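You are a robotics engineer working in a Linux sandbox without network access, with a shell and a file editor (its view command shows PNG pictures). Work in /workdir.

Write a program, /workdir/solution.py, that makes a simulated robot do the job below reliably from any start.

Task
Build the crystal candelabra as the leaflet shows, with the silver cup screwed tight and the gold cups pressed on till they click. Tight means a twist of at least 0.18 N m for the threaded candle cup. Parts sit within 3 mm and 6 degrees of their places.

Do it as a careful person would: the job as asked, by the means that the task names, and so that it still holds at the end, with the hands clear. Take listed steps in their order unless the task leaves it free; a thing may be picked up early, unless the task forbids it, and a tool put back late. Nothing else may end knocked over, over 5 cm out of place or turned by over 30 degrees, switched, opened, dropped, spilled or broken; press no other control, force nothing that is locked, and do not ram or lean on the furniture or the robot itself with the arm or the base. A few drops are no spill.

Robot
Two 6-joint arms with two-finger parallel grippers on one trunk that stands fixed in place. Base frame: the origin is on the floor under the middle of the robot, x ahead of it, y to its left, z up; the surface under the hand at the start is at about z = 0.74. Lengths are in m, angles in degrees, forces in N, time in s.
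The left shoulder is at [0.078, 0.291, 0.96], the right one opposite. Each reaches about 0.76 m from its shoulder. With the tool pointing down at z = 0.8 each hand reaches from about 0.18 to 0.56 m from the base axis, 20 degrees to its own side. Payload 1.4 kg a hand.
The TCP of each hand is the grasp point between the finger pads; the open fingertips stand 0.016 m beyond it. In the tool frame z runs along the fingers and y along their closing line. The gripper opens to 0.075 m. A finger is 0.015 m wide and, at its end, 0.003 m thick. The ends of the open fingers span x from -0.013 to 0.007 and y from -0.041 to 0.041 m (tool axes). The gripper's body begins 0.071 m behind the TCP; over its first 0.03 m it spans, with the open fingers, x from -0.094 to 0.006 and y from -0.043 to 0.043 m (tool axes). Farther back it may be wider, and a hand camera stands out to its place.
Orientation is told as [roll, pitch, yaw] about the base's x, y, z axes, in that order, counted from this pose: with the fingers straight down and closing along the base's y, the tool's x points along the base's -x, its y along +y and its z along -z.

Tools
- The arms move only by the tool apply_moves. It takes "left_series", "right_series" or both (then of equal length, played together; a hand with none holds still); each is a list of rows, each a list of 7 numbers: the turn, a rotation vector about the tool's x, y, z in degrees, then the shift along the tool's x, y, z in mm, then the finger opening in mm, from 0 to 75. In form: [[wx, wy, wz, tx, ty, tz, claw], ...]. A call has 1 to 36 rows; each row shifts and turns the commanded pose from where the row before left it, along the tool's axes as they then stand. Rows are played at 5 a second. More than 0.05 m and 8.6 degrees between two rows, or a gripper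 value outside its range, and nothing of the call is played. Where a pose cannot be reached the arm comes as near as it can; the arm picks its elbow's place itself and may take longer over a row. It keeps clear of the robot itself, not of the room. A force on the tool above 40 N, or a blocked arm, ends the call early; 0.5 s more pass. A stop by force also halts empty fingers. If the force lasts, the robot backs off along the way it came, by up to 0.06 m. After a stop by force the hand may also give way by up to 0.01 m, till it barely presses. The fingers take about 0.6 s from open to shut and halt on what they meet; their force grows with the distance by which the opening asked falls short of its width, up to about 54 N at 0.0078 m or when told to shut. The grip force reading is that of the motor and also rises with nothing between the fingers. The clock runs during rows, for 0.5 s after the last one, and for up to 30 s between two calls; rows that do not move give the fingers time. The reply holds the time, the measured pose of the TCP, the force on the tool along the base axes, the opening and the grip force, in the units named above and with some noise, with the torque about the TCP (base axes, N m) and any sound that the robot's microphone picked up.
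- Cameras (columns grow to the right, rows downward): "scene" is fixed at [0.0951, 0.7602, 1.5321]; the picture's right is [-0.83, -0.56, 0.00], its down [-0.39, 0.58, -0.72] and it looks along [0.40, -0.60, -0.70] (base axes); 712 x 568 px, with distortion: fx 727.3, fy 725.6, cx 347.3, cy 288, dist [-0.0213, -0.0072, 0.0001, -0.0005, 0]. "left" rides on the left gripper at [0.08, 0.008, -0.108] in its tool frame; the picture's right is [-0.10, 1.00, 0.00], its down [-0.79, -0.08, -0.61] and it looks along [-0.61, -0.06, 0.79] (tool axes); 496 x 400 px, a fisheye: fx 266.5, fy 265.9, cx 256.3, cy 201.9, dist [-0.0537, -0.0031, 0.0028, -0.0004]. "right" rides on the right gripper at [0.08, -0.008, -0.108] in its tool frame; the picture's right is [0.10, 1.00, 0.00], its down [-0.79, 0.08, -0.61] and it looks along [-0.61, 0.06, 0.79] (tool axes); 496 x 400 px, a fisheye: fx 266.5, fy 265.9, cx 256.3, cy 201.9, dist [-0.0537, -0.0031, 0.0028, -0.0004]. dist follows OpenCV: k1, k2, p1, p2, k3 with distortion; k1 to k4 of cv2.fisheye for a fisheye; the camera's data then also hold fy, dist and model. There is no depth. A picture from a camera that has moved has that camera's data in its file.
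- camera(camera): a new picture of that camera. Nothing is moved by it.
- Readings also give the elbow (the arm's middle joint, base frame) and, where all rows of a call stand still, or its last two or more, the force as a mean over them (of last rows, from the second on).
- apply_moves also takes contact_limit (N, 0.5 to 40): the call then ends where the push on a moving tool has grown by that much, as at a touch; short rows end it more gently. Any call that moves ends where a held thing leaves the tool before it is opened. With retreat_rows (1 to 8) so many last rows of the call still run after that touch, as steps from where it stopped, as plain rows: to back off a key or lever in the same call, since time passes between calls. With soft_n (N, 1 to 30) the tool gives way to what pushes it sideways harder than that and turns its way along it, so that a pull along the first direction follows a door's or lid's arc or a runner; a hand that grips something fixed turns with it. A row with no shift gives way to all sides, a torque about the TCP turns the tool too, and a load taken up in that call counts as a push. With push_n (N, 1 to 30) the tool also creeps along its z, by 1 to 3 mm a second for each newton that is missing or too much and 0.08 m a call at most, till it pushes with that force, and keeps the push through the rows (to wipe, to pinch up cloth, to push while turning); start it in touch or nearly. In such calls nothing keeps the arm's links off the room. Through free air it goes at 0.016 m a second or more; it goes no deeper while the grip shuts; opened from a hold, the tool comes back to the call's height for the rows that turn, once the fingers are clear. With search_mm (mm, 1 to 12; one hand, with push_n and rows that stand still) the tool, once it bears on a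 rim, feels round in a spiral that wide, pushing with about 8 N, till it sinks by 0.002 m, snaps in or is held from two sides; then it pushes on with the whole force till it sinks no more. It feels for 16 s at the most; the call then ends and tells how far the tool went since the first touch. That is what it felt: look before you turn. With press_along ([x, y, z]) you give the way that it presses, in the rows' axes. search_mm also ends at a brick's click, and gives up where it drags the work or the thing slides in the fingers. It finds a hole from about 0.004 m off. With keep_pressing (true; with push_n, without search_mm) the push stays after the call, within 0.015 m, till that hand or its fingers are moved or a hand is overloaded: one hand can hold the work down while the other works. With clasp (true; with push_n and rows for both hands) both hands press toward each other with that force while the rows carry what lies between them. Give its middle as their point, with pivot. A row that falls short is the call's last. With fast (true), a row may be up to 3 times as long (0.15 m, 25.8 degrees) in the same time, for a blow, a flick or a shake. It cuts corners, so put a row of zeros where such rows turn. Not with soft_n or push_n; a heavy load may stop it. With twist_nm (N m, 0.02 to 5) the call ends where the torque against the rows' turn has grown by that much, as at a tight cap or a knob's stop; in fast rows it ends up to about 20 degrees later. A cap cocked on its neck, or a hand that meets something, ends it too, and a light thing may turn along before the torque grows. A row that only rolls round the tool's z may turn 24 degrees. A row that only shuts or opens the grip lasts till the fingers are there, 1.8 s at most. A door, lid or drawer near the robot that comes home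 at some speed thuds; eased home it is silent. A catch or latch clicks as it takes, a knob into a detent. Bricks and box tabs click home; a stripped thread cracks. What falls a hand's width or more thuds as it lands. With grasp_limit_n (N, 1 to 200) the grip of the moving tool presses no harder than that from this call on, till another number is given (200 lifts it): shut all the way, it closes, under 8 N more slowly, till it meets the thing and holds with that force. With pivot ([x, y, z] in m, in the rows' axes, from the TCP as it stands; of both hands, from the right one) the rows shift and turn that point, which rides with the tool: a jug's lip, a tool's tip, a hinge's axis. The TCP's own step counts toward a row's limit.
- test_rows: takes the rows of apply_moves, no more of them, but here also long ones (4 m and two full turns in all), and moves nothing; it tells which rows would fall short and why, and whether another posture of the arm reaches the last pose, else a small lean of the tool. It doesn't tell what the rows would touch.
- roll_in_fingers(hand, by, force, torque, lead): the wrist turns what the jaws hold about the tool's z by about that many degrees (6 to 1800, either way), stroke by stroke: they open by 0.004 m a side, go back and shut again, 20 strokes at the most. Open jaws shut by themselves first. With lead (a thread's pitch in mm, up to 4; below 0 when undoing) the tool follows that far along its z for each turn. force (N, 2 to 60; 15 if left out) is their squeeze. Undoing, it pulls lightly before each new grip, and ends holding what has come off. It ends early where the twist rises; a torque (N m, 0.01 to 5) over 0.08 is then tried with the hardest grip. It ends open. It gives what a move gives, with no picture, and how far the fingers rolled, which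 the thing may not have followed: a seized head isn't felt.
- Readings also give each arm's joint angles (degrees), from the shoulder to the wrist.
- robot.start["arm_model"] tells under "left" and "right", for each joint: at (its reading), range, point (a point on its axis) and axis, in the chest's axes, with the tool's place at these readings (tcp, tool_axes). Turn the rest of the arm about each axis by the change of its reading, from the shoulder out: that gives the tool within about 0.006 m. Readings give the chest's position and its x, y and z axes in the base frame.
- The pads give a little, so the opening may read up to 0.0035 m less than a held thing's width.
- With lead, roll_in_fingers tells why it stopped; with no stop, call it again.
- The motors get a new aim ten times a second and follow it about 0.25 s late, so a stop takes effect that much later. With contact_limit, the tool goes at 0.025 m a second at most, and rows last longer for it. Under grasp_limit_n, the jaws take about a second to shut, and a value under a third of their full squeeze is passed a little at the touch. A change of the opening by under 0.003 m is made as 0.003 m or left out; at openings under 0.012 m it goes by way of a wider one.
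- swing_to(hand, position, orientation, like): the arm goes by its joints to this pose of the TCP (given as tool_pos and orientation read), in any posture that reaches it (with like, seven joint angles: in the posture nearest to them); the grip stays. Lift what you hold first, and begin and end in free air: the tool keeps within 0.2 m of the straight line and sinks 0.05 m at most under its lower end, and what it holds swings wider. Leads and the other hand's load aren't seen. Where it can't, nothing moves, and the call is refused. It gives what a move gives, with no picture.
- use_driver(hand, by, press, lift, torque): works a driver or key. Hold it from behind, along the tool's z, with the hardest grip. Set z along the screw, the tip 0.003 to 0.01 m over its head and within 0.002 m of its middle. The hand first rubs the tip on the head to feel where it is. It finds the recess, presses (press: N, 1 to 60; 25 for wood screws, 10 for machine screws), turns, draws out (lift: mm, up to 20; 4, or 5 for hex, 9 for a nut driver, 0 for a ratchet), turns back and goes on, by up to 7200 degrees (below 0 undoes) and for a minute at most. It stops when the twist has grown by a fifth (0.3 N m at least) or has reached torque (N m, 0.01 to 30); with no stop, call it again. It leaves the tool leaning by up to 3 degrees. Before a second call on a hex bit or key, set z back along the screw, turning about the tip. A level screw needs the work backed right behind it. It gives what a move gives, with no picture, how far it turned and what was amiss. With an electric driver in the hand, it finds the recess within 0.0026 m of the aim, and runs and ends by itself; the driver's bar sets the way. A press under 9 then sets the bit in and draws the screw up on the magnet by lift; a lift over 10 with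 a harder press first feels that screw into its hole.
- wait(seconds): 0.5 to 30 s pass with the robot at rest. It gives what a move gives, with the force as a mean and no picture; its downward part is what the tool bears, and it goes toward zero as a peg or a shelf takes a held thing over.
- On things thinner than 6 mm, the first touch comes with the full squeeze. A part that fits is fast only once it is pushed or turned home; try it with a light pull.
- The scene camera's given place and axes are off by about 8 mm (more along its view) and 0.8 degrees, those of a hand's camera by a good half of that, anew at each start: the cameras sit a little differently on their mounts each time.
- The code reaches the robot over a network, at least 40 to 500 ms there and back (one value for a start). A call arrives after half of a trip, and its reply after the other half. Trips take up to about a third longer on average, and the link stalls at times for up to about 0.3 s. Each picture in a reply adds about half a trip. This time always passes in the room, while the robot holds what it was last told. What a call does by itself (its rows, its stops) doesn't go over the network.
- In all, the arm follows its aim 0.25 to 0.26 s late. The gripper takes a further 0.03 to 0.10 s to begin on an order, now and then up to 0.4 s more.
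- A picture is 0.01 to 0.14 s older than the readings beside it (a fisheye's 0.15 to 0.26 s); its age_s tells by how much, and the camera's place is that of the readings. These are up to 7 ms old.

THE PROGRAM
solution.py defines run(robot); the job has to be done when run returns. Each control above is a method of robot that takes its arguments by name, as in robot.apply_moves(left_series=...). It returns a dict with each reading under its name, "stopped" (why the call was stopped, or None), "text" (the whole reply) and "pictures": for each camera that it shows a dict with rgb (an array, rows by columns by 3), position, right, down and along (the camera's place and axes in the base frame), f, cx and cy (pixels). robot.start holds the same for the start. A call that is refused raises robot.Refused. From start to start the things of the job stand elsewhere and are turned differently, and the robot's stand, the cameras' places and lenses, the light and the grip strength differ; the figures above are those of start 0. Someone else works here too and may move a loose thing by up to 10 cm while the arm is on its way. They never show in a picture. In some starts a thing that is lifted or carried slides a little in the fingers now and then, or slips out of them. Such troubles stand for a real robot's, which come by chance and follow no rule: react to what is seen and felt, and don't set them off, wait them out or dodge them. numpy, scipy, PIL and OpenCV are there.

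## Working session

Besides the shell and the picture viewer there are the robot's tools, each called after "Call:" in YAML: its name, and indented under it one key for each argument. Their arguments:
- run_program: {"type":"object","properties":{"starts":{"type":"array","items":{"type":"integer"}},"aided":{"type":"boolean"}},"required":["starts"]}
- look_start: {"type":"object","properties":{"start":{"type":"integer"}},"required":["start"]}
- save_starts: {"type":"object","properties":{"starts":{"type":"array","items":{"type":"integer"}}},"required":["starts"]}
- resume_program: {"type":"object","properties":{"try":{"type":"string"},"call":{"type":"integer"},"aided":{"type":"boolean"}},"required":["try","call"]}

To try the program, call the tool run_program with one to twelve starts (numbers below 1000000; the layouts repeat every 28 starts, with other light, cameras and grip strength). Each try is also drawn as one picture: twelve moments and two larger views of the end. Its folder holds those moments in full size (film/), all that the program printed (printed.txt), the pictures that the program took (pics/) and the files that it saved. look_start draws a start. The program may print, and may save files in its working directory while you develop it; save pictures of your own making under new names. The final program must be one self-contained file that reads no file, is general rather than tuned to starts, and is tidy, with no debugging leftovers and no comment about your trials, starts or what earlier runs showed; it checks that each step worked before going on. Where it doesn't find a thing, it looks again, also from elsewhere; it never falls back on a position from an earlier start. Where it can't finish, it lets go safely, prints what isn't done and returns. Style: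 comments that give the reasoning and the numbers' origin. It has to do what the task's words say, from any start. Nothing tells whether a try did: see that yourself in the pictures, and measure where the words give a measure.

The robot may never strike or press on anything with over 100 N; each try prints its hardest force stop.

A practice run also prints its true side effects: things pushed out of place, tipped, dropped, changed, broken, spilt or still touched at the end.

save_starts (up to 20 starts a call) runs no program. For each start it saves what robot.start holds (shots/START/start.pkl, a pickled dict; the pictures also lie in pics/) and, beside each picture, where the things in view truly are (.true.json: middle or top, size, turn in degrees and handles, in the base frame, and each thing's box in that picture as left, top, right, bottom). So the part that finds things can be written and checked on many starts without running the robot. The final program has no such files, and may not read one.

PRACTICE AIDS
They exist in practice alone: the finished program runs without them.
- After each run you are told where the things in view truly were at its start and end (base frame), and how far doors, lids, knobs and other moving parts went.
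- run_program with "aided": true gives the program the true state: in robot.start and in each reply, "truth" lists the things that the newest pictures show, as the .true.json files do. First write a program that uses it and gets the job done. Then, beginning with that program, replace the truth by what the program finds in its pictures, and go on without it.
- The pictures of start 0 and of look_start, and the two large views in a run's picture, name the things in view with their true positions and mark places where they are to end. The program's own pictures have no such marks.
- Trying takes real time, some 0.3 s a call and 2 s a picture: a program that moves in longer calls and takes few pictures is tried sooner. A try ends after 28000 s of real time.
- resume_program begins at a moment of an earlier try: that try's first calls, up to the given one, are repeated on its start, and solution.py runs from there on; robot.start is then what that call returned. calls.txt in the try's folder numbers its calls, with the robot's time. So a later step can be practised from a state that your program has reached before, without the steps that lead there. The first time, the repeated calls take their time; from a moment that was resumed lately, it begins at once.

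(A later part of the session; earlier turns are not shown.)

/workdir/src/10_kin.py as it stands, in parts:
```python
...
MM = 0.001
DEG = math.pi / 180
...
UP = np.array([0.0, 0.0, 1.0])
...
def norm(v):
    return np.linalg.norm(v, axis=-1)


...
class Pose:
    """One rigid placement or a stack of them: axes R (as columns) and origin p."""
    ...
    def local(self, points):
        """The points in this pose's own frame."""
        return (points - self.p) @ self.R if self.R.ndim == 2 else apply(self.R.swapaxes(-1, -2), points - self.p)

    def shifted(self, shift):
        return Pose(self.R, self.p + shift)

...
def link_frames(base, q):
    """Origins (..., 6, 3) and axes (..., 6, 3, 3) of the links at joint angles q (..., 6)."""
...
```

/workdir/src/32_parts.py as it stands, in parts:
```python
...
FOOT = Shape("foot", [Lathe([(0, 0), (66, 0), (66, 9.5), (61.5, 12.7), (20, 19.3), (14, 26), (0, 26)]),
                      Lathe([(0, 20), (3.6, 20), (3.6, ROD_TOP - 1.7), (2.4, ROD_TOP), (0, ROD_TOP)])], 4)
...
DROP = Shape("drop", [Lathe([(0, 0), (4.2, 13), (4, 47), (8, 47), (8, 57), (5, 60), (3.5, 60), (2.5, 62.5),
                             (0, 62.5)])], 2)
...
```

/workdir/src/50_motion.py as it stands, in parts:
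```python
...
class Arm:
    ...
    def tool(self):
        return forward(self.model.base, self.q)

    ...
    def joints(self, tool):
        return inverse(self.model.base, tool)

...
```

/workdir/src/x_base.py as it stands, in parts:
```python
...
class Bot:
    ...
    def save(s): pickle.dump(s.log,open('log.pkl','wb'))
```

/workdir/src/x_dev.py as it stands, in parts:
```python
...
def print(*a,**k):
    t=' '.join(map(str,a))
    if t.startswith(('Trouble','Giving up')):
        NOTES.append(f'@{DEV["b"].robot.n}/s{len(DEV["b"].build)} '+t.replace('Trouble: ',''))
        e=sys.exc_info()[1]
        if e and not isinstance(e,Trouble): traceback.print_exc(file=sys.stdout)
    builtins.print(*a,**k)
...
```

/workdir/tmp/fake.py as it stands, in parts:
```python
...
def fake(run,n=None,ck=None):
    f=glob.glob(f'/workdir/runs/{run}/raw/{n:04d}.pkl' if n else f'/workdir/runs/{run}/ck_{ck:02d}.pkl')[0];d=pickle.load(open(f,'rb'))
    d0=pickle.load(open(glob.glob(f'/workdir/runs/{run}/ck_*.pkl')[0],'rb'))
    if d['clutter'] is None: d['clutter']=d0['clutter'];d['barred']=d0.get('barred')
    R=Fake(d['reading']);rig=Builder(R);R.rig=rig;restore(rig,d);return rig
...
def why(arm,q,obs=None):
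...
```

```bash
cd /workdir; cat src/10_kin.py
```

```text
# ======================================================================================
# Small helpers. Lengths are metres and angles radians unless a name says otherwise.
# ======================================================================================

MM = 0.001
DEG = math.pi / 180
TABLE = 0.74
UP = np.array([0.0, 0.0, 1.0])
HANDS = ("left", "right")
SIDE = {"left": 1.0, "right": -1.0}
OTHER = {"left": "right", "right": "left"}


class Trouble(Exception):
    """A step did not work out; the caller may look again and retry."""


class Surprise(Trouble):
    """A thing is not where it was thought to be; the way that was tried is not at fault."""


class Slip(Surprise):
    """A part has left the fingers."""


class NoWay(Trouble):
    """An arm cannot get to a posture; nothing has moved."""


def norm(v):
    return np.linalg.norm(v, axis=-1)


def unit(v):
    return v / np.maximum(norm(v), 1e-12)[..., None]


def grid(*axes):
    return np.stack(np.meshgrid(*axes, indexing="ij"), -1)


def flat(angle):
    """The level unit vector with this heading."""
    return np.stack([np.cos(angle), np.sin(angle), np.zeros_like(angle)], -1)


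def about(axis, angle):
    """Rotation matrices about the coordinate axis 0, 1 or 2."""
    c, s = np.cos(angle), np.sin(angle)
    i, j = (axis + 1) % 3, (axis + 2) % 3
    R = np.zeros(np.shape(angle) + (3, 3))
    R[..., axis, axis] = 1
    R[..., i, i], R[..., i, j], R[..., j, i], R[..., j, j] = c, -s, s, c
    return R


def turn(rotvec):
    return Rotation.from_rotvec(rotvec).as_matrix()


def rotvec(R):
    return Rotation.from_matrix(R).as_rotvec()


def skew(v):
    """The matrix of the cross product with v."""
    return np.cross(np.eye(3), v[..., None, :])


def swing(a, b):
    """The smallest rotation that takes the unit vector a to b."""
    axis = np.cross(a, b)
    return turn(unit(axis) * math.atan2(norm(axis), a @ b))


def attitude(heading, lean, bank=0.0):
    """Tool axes: fingers leaning from straight down toward a heading, banked about them."""
    return about(2, heading) @ about(1, math.pi - np.asarray(lean)) @ about(2, bank)


def apply(R, v):
    return (R @ np.asarray(v, float)[..., None])[..., 0]


class Pose:
    """One rigid placement or a stack of them: axes R (as columns) and origin p."""

    def __init__(self, R, p):
        self.R, self.p = np.asarray(R, float), np.asarray(p, float)

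    def __matmul__(self, other):
        if isinstance(other, Pose):
            return Pose(self.R @ other.R, self.p + apply(self.R, other.p))
        return self.p + (np.asarray(other) @ self.R.T if self.R.ndim == 2 else apply(self.R, other))

    def __getitem__(self, index):
        count = np.broadcast_shapes(self.R.shape[:-2], self.p.shape[:-1])
        return Pose(np.broadcast_to(self.R, count + (3, 3))[index], np.broadcast_to(self.p, count + (3,))[index])

    @staticmethod
    def stack(poses):
        return Pose([pose.R for pose in poses], [pose.p for pose in poses])

    def inv(self):
        back = self.R.swapaxes(-1, -2)
        return Pose(back, -apply(back, self.p))

    def local(self, points):
        """The points in this pose's own frame."""
        return (points - self.p) @ self.R if self.R.ndim == 2 else apply(self.R.swapaxes(-1, -2), points - self.p)

    def shifted(self, shift):
        return Pose(self.R, self.p + shift)

    def turned(self, R, pivot):
        return Pose(R @ self.R, pivot + apply(R, self.p - pivot))

    def minus(self, other):
        """The turn and the shift (base axes) that lead from the other pose to this one."""
        return np.r_[rotvec(self.R @ other.R.T), self.p - other.p]

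    def plus(self, move):
        return Pose(turn(move[..., :3]) @ self.R, self.p + move[..., 3:])

    @property
    def axis(self):
        return self.R[..., 2]


def spun(angles):
    """Turns about a thing's own axis."""
    return Pose(about(2, angles), np.zeros(3))


def placed(place):
    return Pose(np.eye(3), place)


# ======================================================================================
# The arms. The link lengths are those of robot.start["arm_model"], turned back to the
# posture with the upper arm upright and the forearm and fingers pointing ahead; the six
# angles here count from that posture, with the same signs for both arms.
# ======================================================================================

LINKS = np.array([[0, 0, 0], [0.02, 0, 0], [0, 0, 0.264], [0.245, 0, 0.06], [0.074, 0, 0], [0, 0, 0]])
JOINT_AXES = (2, 1, 1, 1, 2, 0)
TOOL_AXES = np.array([[0.0, 0, 1], [0, 1, 0], [-1, 0, 0]])
WRIST = np.array([-0.044, 0, -0.1663])  # where the last two joint axes cross, in the tool frame
# The joints' ranges as the controller keeps them: 2 degrees inside the stated ones.
LOWEST = np.array([-148, -88, -88, -88, -88, -118]) * DEG
HIGHEST = np.array([148, 118, 85, 88, 88, 118]) * DEG
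# The controller keeps the readings within that range; the joints' own stops go by the true angles, which are
# known to about this much.
DOUBT = 2 * DEG
# From here on the elbow is within 2 mm of full stretch, where the force reading runs wild.
STRETCHED = -66 * DEG
# How stiffly the joints follow their command (N m per rad), from their lag under a known weight.
STIFFNESS = np.array([400, 400, 450, 14, 12, 10])
NO_LOAD = np.zeros(6)  # a load is a force on the hand (base axes) and the point where it acts (tool frame)
# Rough mass (kg) and its middle for the links from the upper arm on. They only shape the sag,
# whose size the calibration finds.
LINK_MASSES = ((1.5, (0, 0, 0.13)), (1.0, (0.125, 0, 0.05)), (0.45, (0.055, 0, 0.04)),
               (0.4, (0.035, 0, 0)), (0.65, (0.065, 0, 0)))


def stated_base(hand):
    """The arm's first axis, at the height of its shoulder."""
    return Pose(np.eye(3), [0.06, 0.3 * SIDE[hand], 0.96])


def from_shoulder(points):
    """The level distance of points from the nearer arm's first axis."""
    x, y, _ = stated_base("left").p
    return np.hypot(points[..., 0] - x, np.abs(points[..., 1]) - y)


def link_frames(base, q):
    """Origins (..., 6, 3) and axes (..., 6, 3, 3) of the links at joint angles q (..., 6)."""
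    R, p = base.R, base.p + np.zeros(q.shape[:-1] + (3,))
    origins, axes = [], []
    for k in range(6):
        p = p + R @ LINKS[k]
        R = R @ about(JOINT_AXES[k], q[..., k])
        origins.append(p)
        axes.append(R)
    return np.stack(origins, -2), np.stack(axes, -3)


def forward(base, q):
    """The tool's pose at joint angles q."""
    origins, axes = link_frames(base, q)
    R = axes[..., 5, :, :] @ TOOL_AXES
    return Pose(R, origins[..., 5, :] - R @ WRIST)


def inverse(base, tool):
    """Joint angles (elbow up) for one or many tool poses; NaN where out of reach."""
    w = base.local(tool.p + tool.R @ WRIST)
    yaw = np.arctan2(w[..., 1], w[..., 0])
    L = about(2, -yaw) @ base.R.T @ tool.R @ TOOL_AXES.T
    pitch = np.arctan2(-L[..., 2, 0], L[..., 0, 0])
    x = np.hypot(w[..., 0], w[..., 1]) - LINKS[1, 0] - LINKS[4, 0] * np.cos(pitch)
    z = w[..., 2] + LINKS[4, 0] * np.sin(pitch)
    upper, fore, far = LINKS[2, 2], norm(LINKS[3]), np.hypot(x, z)
    with np.errstate(invalid="ignore"):
        lift = np.arctan2(x, z) - np.arccos((upper**2 + far**2 - fore**2) / (2 * upper * far))
        elbow = math.pi - np.arccos((upper**2 + fore**2 - far**2) / (2 * upper * fore))
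    elbow = elbow - math.atan2(LINKS[3, 0], LINKS[3, 2])
    return np.stack([yaw, lift, elbow, pitch - lift - elbow, np.arcsin(np.clip(L[..., 1, 0], -1, 1)),
                     np.arctan2(-L[..., 1, 2], L[..., 1, 1])], -1)


def joint_axes(axes):
    return np.stack([axes[..., k, :, JOINT_AXES[k]] for k in range(6)], -2)


def gravity_torque(base, q):
    origins, axes = link_frames(base, q)
    along, torque = joint_axes(axes), np.zeros(q.shape)
    for k, (mass, middle) in enumerate(LINK_MASSES, 1):
        lever = (origins[..., k, :] + axes[..., k, :, :] @ middle)[..., None, :] - origins[..., :k + 1, :]
        torque[..., :k + 1] += (along[..., :k + 1, :] * np.cross(lever, -9.81 * mass * UP)).sum(-1)
    return torque


def load_torque(base, q, load):
    origins, axes = link_frames(base, q)
    lever = (forward(base, q) @ load[3:])[..., None, :] - origins
    return (joint_axes(axes) * np.cross(lever, load[:3])).sum(-1)


def camera_mount(hand):
    """The camera's stated place in the tool frame (axes: right, down, along)."""
    s = SIDE[hand]
    along, right = unit(np.array([-0.609, -0.0597 * s, 0.791])), np.array([-0.0975 * s, 0.9952, 0])
    down = unit(np.cross(along, right))
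    return Pose(np.stack([np.cross(down, along), down, along], 1), [0.08, 0.008 * s, -0.108])


class ArmModel:
    """Where an arm truly is for its readings.

    The joints read with an offset and give under the arm's weight, the camera sits off its mount
    and the arm off its stand. `errors` holds 6 offsets, 6 sags (rad per N m), the mount's turn
    and shift, and the stand's turn and shift.
    """

    # Their usual values and their scatter: the task gives 2 to 6 degrees at the fingertips, nearly all of it from
    # the three soft wrist joints, and some 5 mm and half a degree for a camera.
    USUAL = np.r_[np.zeros(6), np.array([0, 0.035, 0.04, 0.3, 0.8, 0]) * DEG, np.zeros(6),
                  0, -1.15 * DEG, 0, 4 * MM, 0, -5.5 * MM]
    SCATTER = np.r_[np.array([0.5, 0.5, 0.5, 2, 2, 3]) * DEG, np.array([1e-3, 0.01, 0.01, 0.05, 0.2, 1e-3]) * DEG,
                    [0.3 * DEG] * 3, 6 * MM, 2.5 * MM, 6 * MM, [0.3 * DEG] * 3, [5 * MM] * 3]

    def __init__(self, hand):
        self.hand, self.stated = hand, stated_base(hand)
        self.set(self.USUAL.copy())

    def set(self, errors):
        mount = camera_mount(self.hand)
        self.errors = errors
        self.mount = Pose(turn(errors[12:15]) @ mount.R, mount.p + errors[15:18])
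        self.base = Pose(turn(errors[18:21]), self.stated.p + errors[21:24])

    def torque(self, q, load):
        return gravity_torque(self.base, q) + load_torque(self.base, q, load)

    def true_joints(self, read, torque):
        return read + self.errors[:6] + self.errors[6:12] * torque

    def read_joints(self, true, load):
        read = true - self.errors[:6]
        return read - self.errors[6:12] * self.torque(read, load)

    def camera(self, read, torque):
        return forward(self.base, self.true_joints(read, torque)) @ self.mount

    def camera_slopes(self, read, torque):
        """How the camera turns and shifts (6 rows, base axes) with each of the errors."""
        origins, axes = link_frames(self.base, self.true_joints(read, torque))
        along, tool, eye = joint_axes(axes), axes[5] @ TOOL_AXES, self.camera(read, torque).p
        joints = np.c_[along, np.cross(along, eye - origins)].T
        zero, one = np.zeros((3, 3)), np.eye(3)
        return np.c_[joints, joints * torque, np.r_[tool, zero], np.r_[zero, tool],
                     np.r_[one, -skew(eye - self.base.p)], np.r_[zero, one]]

    def slack(self, q):
        """How far the true angles q are from the nearest joint stop; negative when out of reach."""
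        read, true = (np.minimum(angles - LOWEST, HIGHEST - angles).min(-1) for angles in (q - self.errors[:6], q))
        # Near full stretch a millimetre takes twice as much of the elbow's angle as elsewhere, or more.
        return np.nan_to_num(np.minimum.reduce([read, true - DOUBT, (q[..., 2] - STRETCHED) / 2]), nan=-1.0)
```

```bash
cd /workdir; export OMP_NUM_THREADS=1 OPENBLAS_NUM_THREADS=1; cd tmp; rm -f a.png; python3 - <<'E'
from PIL import Image
import glob
a=Image.open('/workdir/runs/051_start41/film/11_245s.png'); print(a.size)
b=Image.open('/workdir/runs/051_start41/film/10_220s.png')
W=Image.new('RGB',(a.width*2,a.height)); W.paste(b,(0,0)); W.paste(a,(a.width,0)); W.save('a.png')
E
grep -rh "leant" /workdir/runs/*/printed.txt | sed 's/^ *\[[0-9]*\] *//' | cut -c1-90 | sort | uniq -c | sort -rn | head -20; grep -l leant /workdir/runs/*/printed.txt
```

```text
(640, 400)
      2 apply_moves: the left forearm leant on something, up to 15 N
      1 apply_moves: the right forearm leant on something, up to 14 N
      1 apply_moves: the left forearm leant on something, up to 9 N
      1 apply_moves: the left forearm leant on something, up to 8 N
      1 apply_moves: the left forearm leant on something, up to 7 N
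      1 apply_moves: the left forearm leant on something, up to 40 N | hardest press of base, trun
      1 apply_moves: the left forearm leant on something, up to 39 N | hardest press of base, trun
      1 apply_moves: the left forearm leant on something, up to 38 N | hardest press of base, trun
      1 apply_moves: the left forearm leant on something, up to 28 N
      1 apply_moves: the left forearm leant on something, up to 25 N | hardest press of base, trun
      1 apply_moves: the left forearm leant on something, up to 22 N
      1 apply_moves: the left forearm leant on something, up to 14 N
/workdir/runs/041_start13/printed.txt
/workdir/runs/045_start12/printed.txt
/workdir/runs/051_start41/printed.txt
```

View /workdir/tmp/a.png

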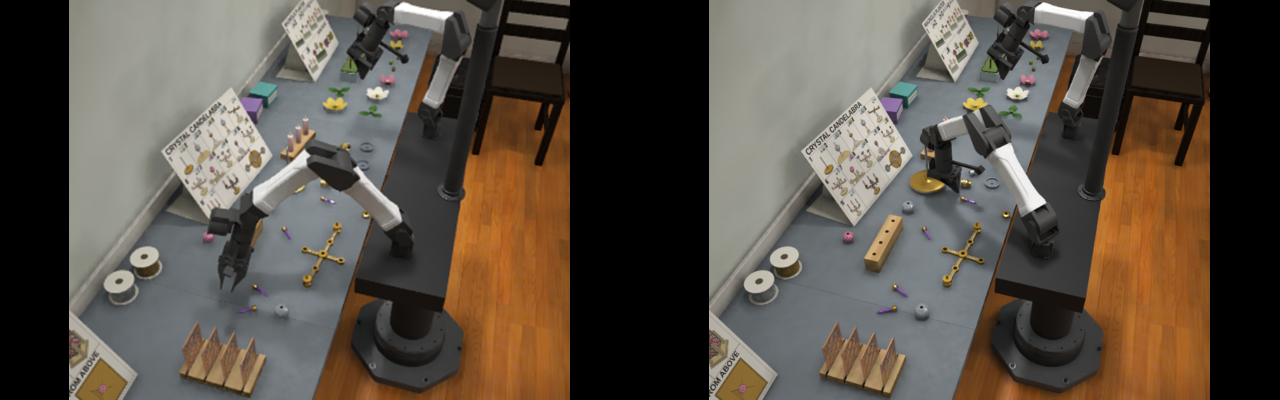

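```bash
cd /workdir; grep -n -B6 -A3 leant runs/041_start13/printed.txt | cut -c1-200 | head -70; echo ======; grep -n -B6 -A3 leant runs/045_start12/printed.txt | cut -c1-200 | head -40; cat src/x_dev.py
```

```text
39-   fit@[145] candle block s=0.67 n=546 d=[-0.23  2.14  0.  ] r=[0.  0.  0.7]
40-   fit@[145] foot s=0.53 n=160 d=[0.29 1.04 0.  ] r=[0. 0. 0.]
41-   fit@[145] drop s=0.37 n=206 d=[-0.52  1.56  0.  ] r=[ 0.    0.   -0.27]
42-   fit@[148] candle block s=0.65 n=635 d=[-0.32  0.61  0.  ] r=[0.  0.  0.5]
43-   fit@[148] foot s=0.33 n=96 d=[ 0.32 -0.19  0.  ] r=[0. 0. 0.]
44-   fit@[148] drop s=0.37 n=267 d=[ 0.12 -1.    0.  ] r=[ 0.    0.   -0.07]
45:   [149] apply_moves: the left forearm leant on something, up to 15 N
46:   [150] apply_moves: the left forearm leant on something, up to 22 N
47:   [151] apply_moves: the left forearm leant on something, up to 14 N
48:   [152] apply_moves: the left forearm leant on something, up to 9 N
49:   [153] apply_moves: the left forearm leant on something, up to 8 N
50:   [154] apply_moves: the left forearm leant on something, up to 7 N
51-[154] closed True 15.0 lag [ 6.54 -3.24  0.73]
52-[155] SETDOWN drop
53-[160] set down [ 0.29 -0.01  0.79]
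======
43-   fit@[146] gold cup s=0.42 n=165 d=[ 0.88 -0.47  0.  ] r=[0.   0.   0.89]
44-   fit@[149] candle block s=0.80 n=487 d=[ 1.98 -1.14  0.  ] r=[ 0.    0.   -0.03]
45-   fit@[149] foot s=0.68 n=228 d=[0.62 1.58 0.  ] r=[0. 0. 0.]
46-   fit@[149] gold cup s=0.54 n=220 d=[ 0.97 -0.12  0.  ] r=[ 0.    0.   -0.26]
47-[153] closed True 27.4 lag [ 1.69  2.27 -2.91]
48-[154] SETDOWN gold cup
49:   [156] apply_moves: the right forearm leant on something, up to 14 N
50-[160] set down [ 0.42 -0.38  0.79]
51-[160] LOOKNEAR [ 0.42 -0.38  0.75] ['gold cup']
52-   fit@[164, 167, 170] drip dish s=0.49 n=554 d=[2.12 1.1  0.  ] r=[0. 0. 0.]

# ---------------- development harness (never part of the final program) ----------------
import pickle, os, time, traceback
np.set_printoptions(precision=2,suppress=True,linewidth=170)
SHAPES={s.name:s for s in COLOURS}
class Counted:
    def __init__(s,robot,n=0): s.r,s.n,s.start,s.pics,s.spent=robot,n,robot.start,[],0.
    def __getattr__(s,name):
        if name=='Refused': return s.r.Refused
        def f(**kw):
            t=time.time();r=getattr(s.r,name)(**kw);s.n+=1;s.spent+=time.time()-t
            if name!='camera' and name!='test_rows':
                extra=[l for l in r['text'].split('\n') if not l.startswith(('t:','left_','right_','chest','left joints','right joints'))]
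                if extra: print(f'   [{s.n}] {name}:',' | '.join(extra))
            return r
        return f
def P2(p): return None if p is None else (p.R,p.p)
def snapshot(rig,**more):
    allp=rig.parts+rig.lost+[r for p in rig.lost for r,_ in p.riders]
    ix=lambda p:None if p is None else allp.index(p)
    def enc(p):
        return dict(host=ix(p.host),built=p.built,place=p.place,fast=p.fast,score=p.score,misses=p.misses,home=p.home and (P2(p.home[0]),ix(p.home[1])),riders=[(ix(r),P2(q)) for r,q in p.riders] if p in rig.lost else [])
    return dict(n=rig.robot.n,parts=[(p.shape.name,P2(p.pose),enc(p)) for p in allp],counts=(len(rig.parts),len(rig.lost)),clutter=rig.clutter,barred=np.packbits(rig.barred) if np.ndim(rig.barred) else None,
        ghost=[(b.shape.name,P2(b.pose)) for b in getattr(rig,'ghost',[])],build={k:ix(p) for k,p in getattr(rig,'build',{}).items()},
        arms={h:dict(err=a.model.errors,aim=P2(a.aim),claw=a.claw,load=a.load,held=ix(a.held),in_hand=P2(a.in_hand),width=a.width,g=a.held and (P2(a.grip.tool),)+tuple(a.grip)[1:]) for h,a in rig.arms.items()},reading={k:v for k,v in rig.reading.items() if k not in('pictures','truth')},**more)
def restore(rig,d):
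    allp=[]
    for n,p,v in d['parts']: allp.append(Part(SHAPES[n],p and Pose(*p)));vars(allp[-1]).update(v)
    at=lambda i:None if i is None else allp[i]
    for p in allp: p.host=at(p.host);p.home=p.home and (Pose(*p.home[0]),at(p.home[1]));p.riders=[(at(i),Pose(*q)) for i,q in p.riders]
    a,b=d.get('counts',(len(allp),0));rig.parts,rig.lost=allp[:a],allp[a:a+b]
    if 'counts' not in d:
        for p in allp:
            if p.shape is CANDLE: p.host=[q for q in allp if q.shape is CANDLE_BLOCK][0]
    if d.get('barred') is not None: rig.barred=np.unpackbits(d['barred'])[:Chart.CELLS[...,0].size].reshape(Chart.CELLS.shape[:2])>0
    rig.clutter=d['clutter'];rig.ghost=[Body(SHAPES[n],Pose(*p)) for n,p in d.get('ghost',[])];B=d.get('build',[]);rig.build={k:at(i) for k,i in (B.items() if isinstance(B,dict) else enumerate(B))}
    for k,p in rig.build.items():
        if k and p.place is None: p.place=np.array(STEPS[k][2])*MM
    if 'reading' in d: rig.reading=d['reading']
    for h,a in rig.arms.items():
        e=d['arms'][h];a.model.set(e['err'])
        if 'aim' in e:
            a.aim,a.claw,a.load=Pose(*e['aim']),e['claw'],e['load']
            if e['held'] is not None and 'g' in e: a.held=at(e['held']);a.in_hand=Pose(*e['in_hand']);a.width=e['width'];a.grip=Grip(Pose(*e['g'][0]),*e['g'][1:])
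    rig.robot.n=d.get('n',0)
def checkpoint(rig,name,**more):
    pickle.dump(snapshot(rig,**more),open(f'ck_{name}.pkl','wb'));print(f'== checkpoint {name} at call {rig.robot.n} t={rig.reading["t"]}')
def overlay(p,bodies,others=(),size=400,zoom=None,centre=None,gain=1.3,draw=True):
    c=p.project(bodies[0].middle if centre is None else centre)
    r=zoom or min(150,max(14,1.25*bodies[0].shape.radius*p.focal[0]/norm(bodies[0].middle-p.camera.p)))
    k=size/(2*r);M=np.array([[-k,0,size/2+k*c[0]],[0,-k,size/2+k*c[1]]])
    im=cv2.warpAffine(np.clip(p.rgb*gain,0,255).astype('u1'),M,(size,size),flags=cv2.INTER_CUBIC)
    if draw:
        pts,t,w=visible_edges(bodies,p,list(others))
        for x in p.project(pts)@M[:,:2].T+M[:,2]: cv2.circle(im,(int(x[0]*8),int(x[1]*8)),5,(0,255,0),-1,cv2.LINE_AA,3)
    return im
DEV={'n':0,'rig':None}
_picture=Rig.picture
def picture(self,arm):
    self.rest()
    data=self.robot.camera(camera=arm.hand)['pictures'][arm.hand]
    p=Picture(data,arm.model,arm.gap,arm.other.bodies(),arm.load);p.n=self.robot.n;DEV['rig']=self
    os.makedirs('raw',exist_ok=True)
    d=snapshot(self,data=data,hand=arm.hand);d['clutter']=d['barred']=None
    pickle.dump(d,open(f'raw/{p.n:04d}.pkl','wb'))
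    return p
Rig.picture=picture
_fit=fit
def fit(guesses,pictures,others=(),**kw):
    _fit(guesses,pictures,others,**kw);out=np.zeros((len(pictures),6))
    if DEV['rig'] is not None and len(pictures)<=3 and not DEV.get('quiet'):
        os.makedirs('dbg',exist_ok=True)
        print(f'   fit@{[p.n for p in pictures]}','; '.join(f"{g.bodies[0].shape.name} s={g.score:.2f} n={g.seen:.0f} d={(g.free@g.state)[3:]/MM} r={(g.free@g.state)[:3]/DEG}" for g in guesses))
        for p,nu in zip(pictures,out):
            keep=p.camera;p.camera=Pose(turn(-nu[:3])@keep.R,keep.p-nu[3:])
            im=overlay(p,[b for g in guesses for b in g.bodies],others,size=320,zoom=None if len(guesses)==1 else 65 if guesses[-1].within<1 else 170);p.camera=keep
            cv2.putText(im,f'{p.n} {p.hand[0]} '+' '.join(f'{g.score:.2f}' for g in guesses),(3,14),0,.5,(255,255,0),1,cv2.LINE_AA)
            DEV['n']+=1;cv2.imwrite(f'dbg/{p.n:04d}_{DEV["n"]:03d}.jpg',im[:,:,::-1],[1,93])
    return out

def angle_between(a,b): return np.arctan2(norm(np.cross(a,b)),(a*b).sum(-1))
def jlag(a): return (inverse(a.model.stated,a.aim)-inverse(a.model.stated,a.command(a.q,a.load)))/DEG
def tell(a,tag): print(f'   {tag}: lag',a.lag[3:]/MM,'jlag',jlag(a),'tau',load_torque(a.model.base,a.q,a.load)[1:5],'F',a.reading('contact_force'),'gap',round(a.gap/MM,1))

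def wrap_method(cls,name,before=None,after=None):
    f=getattr(cls,name)
    def g(self,*a,**k):
        if before: before(self,*a,**k)
        r=f(self,*a,**k)
        if after: after(self,r,*a,**k)
        return r
    setattr(cls,name,g)
def say(rig,*a): print(f'[{rig.robot.n}]',*a)
def rs(r): return f"{r.part} at {r.part.middle[:2]} {r.arm.hand} cost {r.cost:.1f} pitch {r.grip.pitch} z{r.grip.place[2]/MM:.0f} spot {r.grip.spot[::2]/MM} lean {np.arccos(-r.tool.axis[2])/DEG:.0f} lift {r.lift/MM:.1f}"
wrap_method(Handler,'take',lambda s,r:say(s,'TAKE',rs(r)))
wrap_method(Handler,'close_on',None,lambda s,r,a,p,g:say(s,'closed',r,round(a.gap/MM,1),'lag',a.lag[3:]/MM))
wrap_method(Handler,'hand_over',lambda s,*a:say(s,'HANDOVER'))
wrap_method(Handler,'set_down',lambda s,a,*x,**k:say(s,'SETDOWN',a.held),lambda s,r,a,*x,**k:say(s,'set down',a.tool.p))
wrap_method(Surveyor,'look_near',lambda s,spot:say(s,'LOOKNEAR',spot,[str(p) for p in s.lost]),lambda s,r,spot:say(s,'still lost',[str(p) for p in s.lost]))
wrap_method(Surveyor,'look_round',lambda s:say(s,'LOOKROUND',[str(p) for p in s.lost]))
wrap_method(Rig,'regain',None,lambda s,r,p,pose,host=None:s.robot.n>79 and say(s,'regain',p,p.middle,p.pose.axis,round(p.score,2)))
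wrap_method(Fitter,'lower',None,lambda s,r,a,d,step:say(s,f'lower {d/MM:.1f} short {r/MM:.1f} lag',a.lag[3:]/MM,'z',round((a.held.pose.p[2]-TABLE)/MM,1)))
wrap_method(Fitter,'line_up',lambda s,a,seat,aside:say(s,'line_up',a.hand,aside/MM),lambda s,r,a,seat,aside:say(s,'lined',(a.held.pose.p-r.pose@seat.mouth)/MM,'tilt',round(angle_between(a.held.pose.axis,UP)/DEG,1)))
wrap_method(Fitter,'locate',None,lambda s,r,p,seat,pics:say(s,'locate',p,round(r[0],2),r[1]/MM,round(angle_between(p.pose.axis,UP)/DEG,1)))
wrap_method(Fitter,'sits',None,lambda s,r,p,seat,pics:r or say(s,'NOTSEATED',p))
wrap_method(Builder,'recover',lambda s,keep:say(s,'RECOVER',keep))
wrap_method(Builder,'do_step',lambda s,k:print('#####',k,STEPS[k][0].name),lambda s,r,k:checkpoint(s,f'{k+1:02d}'))
wrap_method(Builder,'inspect',lambda s:say(s,'INSPECT'))
wrap_method(Builder,'choose_site',lambda s:(checkpoint(s,'00'),print('found',' '.join(f'{p.shape.name[:4]}{p.score:.2f}' for p in s.parts),'lost',[str(p) for p in s.lost])))
def _stock(s,pics): DEV['quiet']=1
wrap_method(Surveyor,'take_stock',_stock,lambda s,r,p:DEV.update(quiet=0))
wrap_method(Surveyor,'seek',_stock,lambda s,r,p:DEV.update(quiet=0))
CK=open('/workdir/tmp/CK').read().strip()
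import builtins,sys
NOTES=[]
def print(*a,**k):
    t=' '.join(map(str,a))
    if t.startswith(('Trouble','Giving up')):
        NOTES.append(f'@{DEV["b"].robot.n}/s{len(DEV["b"].build)} '+t.replace('Trouble: ',''))
        e=sys.exc_info()[1]
        if e and not isinstance(e,Trouble): traceback.print_exc(file=sys.stdout)
    builtins.print(*a,**k)
_run,_init,_survey=run,Builder.__init__,Builder.survey
def _i(s,robot): _init(s,robot);DEV['b']=s
Builder.__init__=_i
if CK: Builder.survey=lambda s:restore(s,pickle.load(open(CK,'rb'))) or []
def run(robot):
    try: _run(Counted(robot))
    except Exception: traceback.print_exc(file=sys.stdout)
    b=DEV['b']
    builtins.print(' '*2000)
    builtins.print('END steps',len(b.build),'calls',b.robot.n,'t',b.reading['t'],'cpu',round(time.process_time()),'\n'+'\n'.join(NOTES[:14]))
```

```bash
cd /workdir; cat src/55_grips.py
```

```text
# ======================================================================================
# Choosing grips. Costs are in no unit: up to about 1 is comfortable, 3 is just possible.
# ======================================================================================

SPINS = np.arange(36) * 10 * DEG
# Spots on the pad (x, z in the tool frame, mm) that may bear on a part, and what each costs: the
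# nearer to the fingertips, the less pad there is round it.
PAD_SPOTS = (((-2, 1), 0.0), ((0, 6), 0.1), ((1, 9.5), 0.3), ((3, 11.5), 0.6), ((3, 13), 1.2))
# Where each part can be gripped: place (mm), width there (mm), heading of the fingers' plane, and
# whether the part can be put into its seat that way.
HOLDS = {
    FOOT: [((0, 0, 138), 7, 0, True)],
    LARGE_BALL: [((0, 0, 17), 41, 0, True)],
    SMALL_BALL: [((0, 0, 15), 35, 0, True)],
    RING: [((0, 0, 8), 27.5, 0, True)],
    DISH: [((0, 0, 8.5), 53.6, 0, True)],
    CANDLE: [((0, 0, 66), 20.4, 0, True), ((0, 0, 42), 20.4, 0, True)],
    DROP: [((0, 0, 52.5), 16, 0, True), ((0, 0, 27), 8.4, 0, False)],
    GOLD_CUP: [((0, 0, 25), 29, 0, True), ((0, 0, 4), 18, 0, False)],
    SILVER_CUP: [((0, 0, 31), 29, 0, True), ((0, 0, 7), 18, 0, False)],
    CROSS_ARM: [((0, -32, 8), 11, 90, True), ((0, -32, 8), 11, -90, True),
                ((-32, 0, 8), 11, 0, False), ((-32, 0, 8), 11, 180, False)]}
# Where a part can be pinched just to move it about: from and to which height (mm), its width there (mm),
# and how far from square to its axis the fingers may close (degrees).
PINCHES = {DROP: [(52, 53, 16, 35), (18, 40, 8.4, 50), (27, 36, 8.4, 80)], LARGE_BALL: [(16, 22, 41, 40)],
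           SMALL_BALL: [(14, 19, 35, 40)], RING: [(6, 9, 27.5, 15)], DISH: [(7, 9, 53.6, 8)],
           CANDLE: [(30, 75, 20.4, 25)], GOLD_CUP: [(18, 30, 29, 40)], SILVER_CUP: [(24, 36, 29, 40)]}
FLOOR = 1.2 * MM  # how near to the table the open fingertips may be planned

# A way to hold a part: the tool's pose in the part's frame, the place that is gripped and its width, the spot of
# the pads that bears on it, and a cost. The pitch is 0 with the fingers pointing down the part's axis and grows
# as they lean forward. `seats` tells whether the part can be seated that way, `square` whether it is no mere pinch.
Grip = collections.namedtuple("Grip", "tool place width spot cost pitch seats square")
Grip.__hash__, Grip.__eq__ = object.__hash__, object.__eq__
# A grip at one place: the tool's pose there, the offset from which the hand comes, how far the fingers are
# open, and how much higher than that pose it has to begin for the open fingers to clear the table.
Reach = collections.namedtuple("Reach", "cost arm part grip tool way opening lift")


def square_grip(hold, pitch, spot, cost):
    """The grip on one of a part's holds with this pitch (degrees) and spot of the pads (mm)."""
    place, width, heading, seats = hold
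    R, place, spot = attitude(heading * DEG, pitch * DEG), np.array(place) * MM, np.array([spot[0], 0, spot[1]]) * MM
    return Grip(Pose(R, place - R @ spot), place, width * MM, spot, cost, pitch, seats, True)


@functools.cache
def grips_of(shape):
    """The grips in which the fingers close on the intended place and the part stays off the palm."""
    def fits(grip):
        gaps = [body.distance(shape.dots).min() for body in gripper("left", grip.tool, grip.width + 2 * MM)]
        return min(gaps[:2]) > 0 and min(gaps[2:]) > 4 * MM

    grips = (square_grip(hold, pitch, *spot)
             for hold in HOLDS[shape] for pitch in range(-180, 180, 6) for spot in PAD_SPOTS)
    return list(filter(fits, grips))


def strain(arm, q, spare=0.0):
    """A cost for postures near the end of an arm's range; inf when out of reach, or with less than this to spare."""
    slack = arm.model.slack(q) - spare
    return np.where(slack > 2 * DEG, np.maximum(1 - slack / (14 * DEG), 0) ** 2 * 1.5, np.inf)


def crowding(clear, least=1.5 * MM):
    """A cost for passing close to things."""
    return np.where(clear > least, np.maximum(1 - clear / (9 * MM), 0) ** 2 * 2, np.inf)


def finger_height(tools, opening):
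    return np.minimum(*[height(finger) for finger in gripper("left", tools, opening)[:2]])


def confinement(arm, tool, opening, obstacles):
    """A cost for a tool pose in a pocket, such as under the cross arm, by the narrows on the best way out."""
    if arm.clearance(arm.joints(tool)[None], obstacles, opening, within=20 * MM, table=False)[0] > 18 * MM:
        return 0.0
    q = arm.joints(tool.shifted(ways_out(tool)[:, None] * np.array([15, 30, 45, 60, 85, 110])[:, None] * MM))
    ok, clear = arm.model.slack(q) > 1 * DEG, np.zeros(q.shape[:2])
    clear[ok] = arm.clearance(q[ok], obstacles, opening, within=20 * MM, table=False)
    return min(2 * crowding(np.minimum.accumulate(clear, 1)[clear > 18 * MM].max(initial=0) - 4 * MM), 4)


def ranked(arm, tools, cost, opening, obstacles, kind=None, band=0.0, putting=False):
    """Add to the costs of tool poses what it takes an arm to get there and away.

    Gives (cost, index, offset to come from) for the best pose of each kind, as far as it is within `band`
    of the best of all, cheapest first. Checking for room is slow, so it is done for promising poses only.
    """
    q, kind = arm.joints(tools), np.zeros(len(cost), int) if kind is None else kind
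    # The wrist should be turned no further than need be, above all where the work is fine.
    # There it also has to be able to right a part that sits a few degrees off in the fingers.
    cost = cost + strain(arm, q, 2 * DEG * putting) + (0.4 if putting else 0.15) * np.nan_to_num(q[:, 4:] ** 2).sum(1)
    cost += 3 * np.exp(-(cdist(np.nan_to_num(q) * JOINT_LEVERS, arm.shunned * JOINT_LEVERS) / 0.1) ** 2).sum(1)
    todo, best, found = np.nonzero(np.isfinite(cost))[0], np.full(kind.max(initial=0) + 1, np.inf), {}
    over = [height(body) for body in gripper(arm.hand, tools[todo], opening[todo])]
    cost[todo] += crowding(over[2]) + crowding(over[3] - 2 * MM)
    cost[todo[np.minimum(*over[:2]) < 0.99 * FLOOR]] = np.inf
    todo, batch = todo[np.argsort(cost[todo])], 60
    while len(todo := todo[cost[todo] < np.minimum(best[kind[todo]], best.min() + band)]):
        some, todo, batch = todo[:batch], todo[batch:], min(2 * batch, 1000)
        cost[some] += crowding(arm.clearance(q[some], obstacles, opening[some], within=9 * MM, table=False))
        some = some[cost[some] < np.minimum(best[kind[some]], best.min() + band)]
        back = -tools.axis[some, None]
        up = np.broadcast_to(UP, back.shape)
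        ways = 30 * MM * up if putting else 40 * MM * unit(np.concatenate([up + back, up, back], 1))
        path = arm.joints(tools[some, None, None].shifted(ways[:, :, None] * np.array([0.25, 0.6, 1])[:, None]))
        trip = strain(arm, path)
        ok = np.isfinite(trip)
        gaps = np.broadcast_to(opening[some, None, None], ok.shape)[ok]
        trip[ok] += crowding(arm.clearance(path[ok], obstacles, gaps, within=9 * MM, table=False))
        trip = trip.max(2) + 0.05 * np.arange(ways.shape[1])
        totals, ways = cost[some] + 0.5 * trip.min(1), ways[np.arange(len(some)), trip.argmin(1)]
        for i in np.argsort(totals):
            k, total = some[i], totals[i]
            if not putting and total < min(best[kind[k]], best.min() + band):
                total += confinement(arm, tools[k].shifted(ways[i]), opening[k], obstacles)
            if total < best[kind[k]]:
                best[kind[k]], found[kind[k]] = total, (total, k, ways[i])
    return sorted(entry for entry in found.values() if entry[0] <= best.min() + band)


def spins_for(part, grips):
    """The turns about a part's own axis at which each grip is worth trying (turns x grips)."""
    if abs(part.pose.axis[2]) > 0.98:
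        return SPINS[::18, None] if part.shape is CROSS_ARM else SPINS[:, None]
    # On a part that lies, the fingers close level at just two turns.
    up, across = part.pose.R[2], np.array([grip.tool.R[:, 1] for grip in grips])
    middle = math.atan2(up[1], up[0]) - np.arctan2(across[:, 1], across[:, 0])
    return np.array([middle + (side * 90 + bank) * DEG for side in (1, -1) for bank in (0, -10, 10, -20, 20)])


def reaches(arm, part, costs, obstacles, band=0.0, putting=False):
    """How an arm can grip a part where it is or is to be put, cheapest first; `costs` has the grips to try."""
    grips = list(costs)
    if not grips:
        return []
    spins, kind = (a.ravel() for a in np.broadcast_arrays(spins_for(part, grips), np.arange(len(grips))))
    tools = part.pose @ spun(spins) @ Pose.stack([grip.tool for grip in grips])[kind]
    cost = np.array(list(costs.values()))[kind] + 3 * np.abs(tools.R[:, 2, 1])  # the fingers should close level
    opening = np.minimum(np.array([grip.width for grip in grips])[kind] + (10 if putting else 15) * MM, WIDE_OPEN)
    return [Reach(total, arm, part, grips[kind[k]], tools[k], way, opening[k], 0.0)
            for total, k, way in ranked(arm, tools, cost, opening, obstacles, kind, band, putting)]


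def pinch(arm, part, obstacles, random):
    """The best of many random pinches, for a part that lies too far or too near to something for a square grip.

    The fingers may close aslant to the part, which then turns between them, and on a slope; the lower
    fingertip then sweeps the table while the hand comes down.
    """
    rows, best, chosen = np.array(PINCHES[part.shape], float), None, None
    ahead = math.atan2(*(part.middle - arm.model.base.p)[1::-1])
    for round_ in range(18):
        if round_ % 3 and chosen is not None:  # two rounds in three stay near the best so far
            scatter = random.normal(0, 0.03, (10000, 8)) * random.uniform(0.2, 1.5, (10000, 1))
            numbers = (chosen + scatter).clip(0, 0.999)
        elif best and (best.cost < 3.5 or round_ > 9):
            break
        else:
            numbers = random.random((200000, 8))
        row, along, heading, lean, roll, inward, across, spare = numbers.T
        low, high, width, most = (rows[(row * len(rows)).astype(int)] * [MM, MM, MM, DEG]).T
        heading = (heading - 0.5) * 240 * DEG
        R = attitude(ahead + heading, lean * 68 * DEG, heading + (roll - 0.5) * 280 * DEG)
        slant, slope = np.abs(np.arcsin(R[:, :, 1] @ part.pose.axis)), np.abs(np.arcsin(R[:, 2, 1]))
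        # The spot lies 2 to 12 mm in from the pad's end, and the pad widens from 9 mm there at 45 degrees.
        inward, spare = (2 + 10 * inward**2) * MM, (7 + 11 * spare) * MM
        across = 2 * MM + across * (4 * MM + inward)
        depth = np.minimum.reduce([inward, across, (9 * MM + inward - across) * 0.7])
        spot, place = np.c_[7 * MM - across, 0 * across, 16 * MM - inward], UP * (low + (high - low) * along)[:, None]
        tools = Pose(R, part.pose @ place - apply(R, spot))
        live = np.nonzero((slant < most) & (slope < 40 * DEG) & np.isfinite(arm.joints(tools)).all(1))[0]
        live = live[finger_height(tools[live], width[live] - 1 * MM) > 0.5 * MM]
        # A slender part that lies aslant between the pads, which are some 12 mm wide there, needs more room.
        opening = (width + spare + 12 * MM * np.sin(slant)) / np.cos(slant) if part.shape is DROP else width + spare
        opening = np.minimum(opening[live], WIDE_OPEN)
        lift = np.maximum(FLOOR - finger_height(tools[live], opening), 0)
        # The very end of the pads squeezes a stout part out more easily than a slender one.
        shallow = np.where(width > 10 * MM, 4.5, 3) * MM / depth
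        cost = ((slant / (45 * DEG)) ** 2 + (slope / (30 * DEG)) ** 2 + shallow**2 + (8 * MM / spare) ** 2)[live]
        cost += (lift / (9 * MM)) ** 2
        cost[cost > (best.cost if best else np.inf)] = np.inf
        for total, i, way in ranked(arm, tools[live].shifted(UP * lift[:, None]), cost, opening, obstacles):
            if not best or total < best.cost:
                k = live[i]
                grip = Grip(part.pose.inv() @ tools[k], place[k], width[k], spot[k], cost[i], None, False, False)
                best, chosen = Reach(total, arm, part, grip, tools[k], way, opening[i], lift[i]), numbers[k]
        if not best and len(live):
            # Far out, the hand has to lean to reach the part, but not so much that its camera meets the table.
            camera = height(Body(CAMERA[arm.hand], tools[live]))
            chosen = numbers[live[np.argmax(np.minimum(camera / MM, arm.model.slack(arm.joints(tools[live])) / DEG))]]
    return best


def cheapest(options):
    """The option whose first entry, its cost, is least; None if there is none."""
    return min(filter(None, options), key=lambda option: option[0], default=None)
```

```bash
cd /workdir; export OMP_NUM_THREADS=1 OPENBLAS_NUM_THREADS=1; cd tmp; cat > a1.py <<'E'
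from fake import *
for run,n in (('051_start41',149),('041_start13',148)):
    rig=fake(run,n)
    arm=rig.arms['left']
    foot=[p for p in rig.parts if p.shape is FOOT][0]
    drop=min([p for p in rig.parts if p.shape is DROP],key=lambda p:norm(p.middle-arm.tool.p))
    tip=foot.pose@np.array([0,0,.170])
    print(run,'tip',np.round(tip,4),'tool',np.round(arm.tool.p,4),'drop',np.round(drop.pose@(UP*.0525),4),'q',np.round(arm.q/DEG,1))
    goal=drop.pose@(UP*.0525)-arm.tool.R@np.array([1,0,9.5])*MM
    for s in (0,.25,.5,.75,1):
        t=arm.tool.shifted((goal-arm.tool.p)*s);q=arm.joints(t)
        o,ax=link_frames(arm.model.base,q)
        print(s,[np.round(Pose(ax[k],o[k]).local(tip)/MM,0) for k in (2,3,4)],np.round(t.local(tip)/MM),why(arm,q)[0][:2])
E
python3 a1.py; tail -n 60 /workdir/runs/051_start41/printed.txt | grep -i -E "foot|touch|side" | cut -c1-250; grep -n "^152\|152\]" -A0 /workdir/runs/051_start41/printed.txt | cut -c1-900
```

```text
051_start41 tip [ 0.53 -0.03  0.91] tool [0.39 0.03 0.8 ] drop [0.38 0.03 0.75] q [-36.   56.  -24.7  64.8  -4.1 -31.2]
0 [array([382.,   7.,  -2.]), array([115.,   7.,  98.]), array([40.,  9., 98.])] [-132.  -43. -126.] [(12.5, 'wrist', 'foot'), (15.4, 'finger', 'foot')]
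0.25 [array([379.,   7.,  11.]), array([104.,   7.,  97.]), array([30.,  9., 97.])] [-132.  -42. -137.] [(11.7, 'wrist', 'foot'), (15.6, 'finger', 'drop')]
0.5 [array([374.,   8.,  23.]), array([94.,  8., 96.]), array([19.,  9., 96.])] [-131.  -42. -147.] [(8.8, 'finger', 'drop'), (9.5, 'finger', 'drop')]
0.75 [array([370.,   9.,  36.]), array([84.,  9., 96.]), array([ 9.,  9., 96.])] [-130.  -42. -157.] [(7.2, 'finger', 'drop'), (7.8, 'finger', 'drop')]
1 [array([364.,   9.,  47.]), array([73.,  9., 95.]), array([-1.,  9., 95.])] [-130.  -42. -167.] [(1.6, 'finger', 'table'), (1.7, 'finger', 'table')]
041_start13 tip [ 0.53 -0.03  0.91] tool [0.39 0.03 0.8 ] drop [0.38 0.03 0.75] q [-35.8  55.9 -24.3  64.8  -4.1 -31.6]
0 [array([383.,   4.,  -0.]), array([113.,   4.,  99.]), array([39.,  7., 99.])] [-132.  -46. -128.] [(13.5, 'wrist', 'foot'), (16.3, 'finger', 'foot')]
0.25 [array([379.,   5.,  12.]), array([103.,   5.,  98.]), array([29.,  7., 98.])] [-131.  -46. -138.] [(12.6, 'wrist', 'foot'), (15.1, 'finger', 'drop')]
0.5 [array([375.,   6.,  25.]), array([93.,  6., 97.]), array([18.,  7., 97.])] [-130.  -45. -148.] [(8.4, 'finger', 'drop'), (9.4, 'finger', 'drop')]
0.75 [array([370.,   7.,  36.]), array([83.,  7., 96.]), array([ 8.,  7., 96.])] [-129.  -45. -158.] [(7.1, 'finger', 'drop'), (8.0, 'finger', 'drop')]
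1 [array([364.,   7.,  48.]), array([73.,  7., 95.]), array([-2.,  7., 95.])] [-128.  -44. -168.] [(1.6, 'finger', 'table'), (1.7, 'finger', 'table')]
   fit@[146] foot s=0.54 n=162 d=[-0.16 -0.21  0.  ] r=[0. 0. 0.]
   fit@[149] foot s=0.31 n=93 d=[ 0.15 -0.58  0.  ] r=[0. 0. 0.]
   [152] apply_moves: the left forearm leant on something, up to 40 N | hardest press of base, trunk or arm so far: 40 N | stops so far: 1 | stopped in row 4 (left hand): the arm was blocked (forearm on something outside); the commanded pose is now t
Not done: 1 x foot, 2 x large ball, 1 x spacer ring, 1 x cross arm, 4 x drop, 1 x small ball, 3 x drip dish, 1 x silver cup, 2 x gold cup, 3 x candle
47:   [152] apply_moves: the left forearm leant on something, up to 40 N | hardest press of base, trunk or arm so far: 40 N | stops so far: 1 | stopped in row 4 (left hand): the arm was blocked (forearm on something outside); the commanded pose is now the measured one
```

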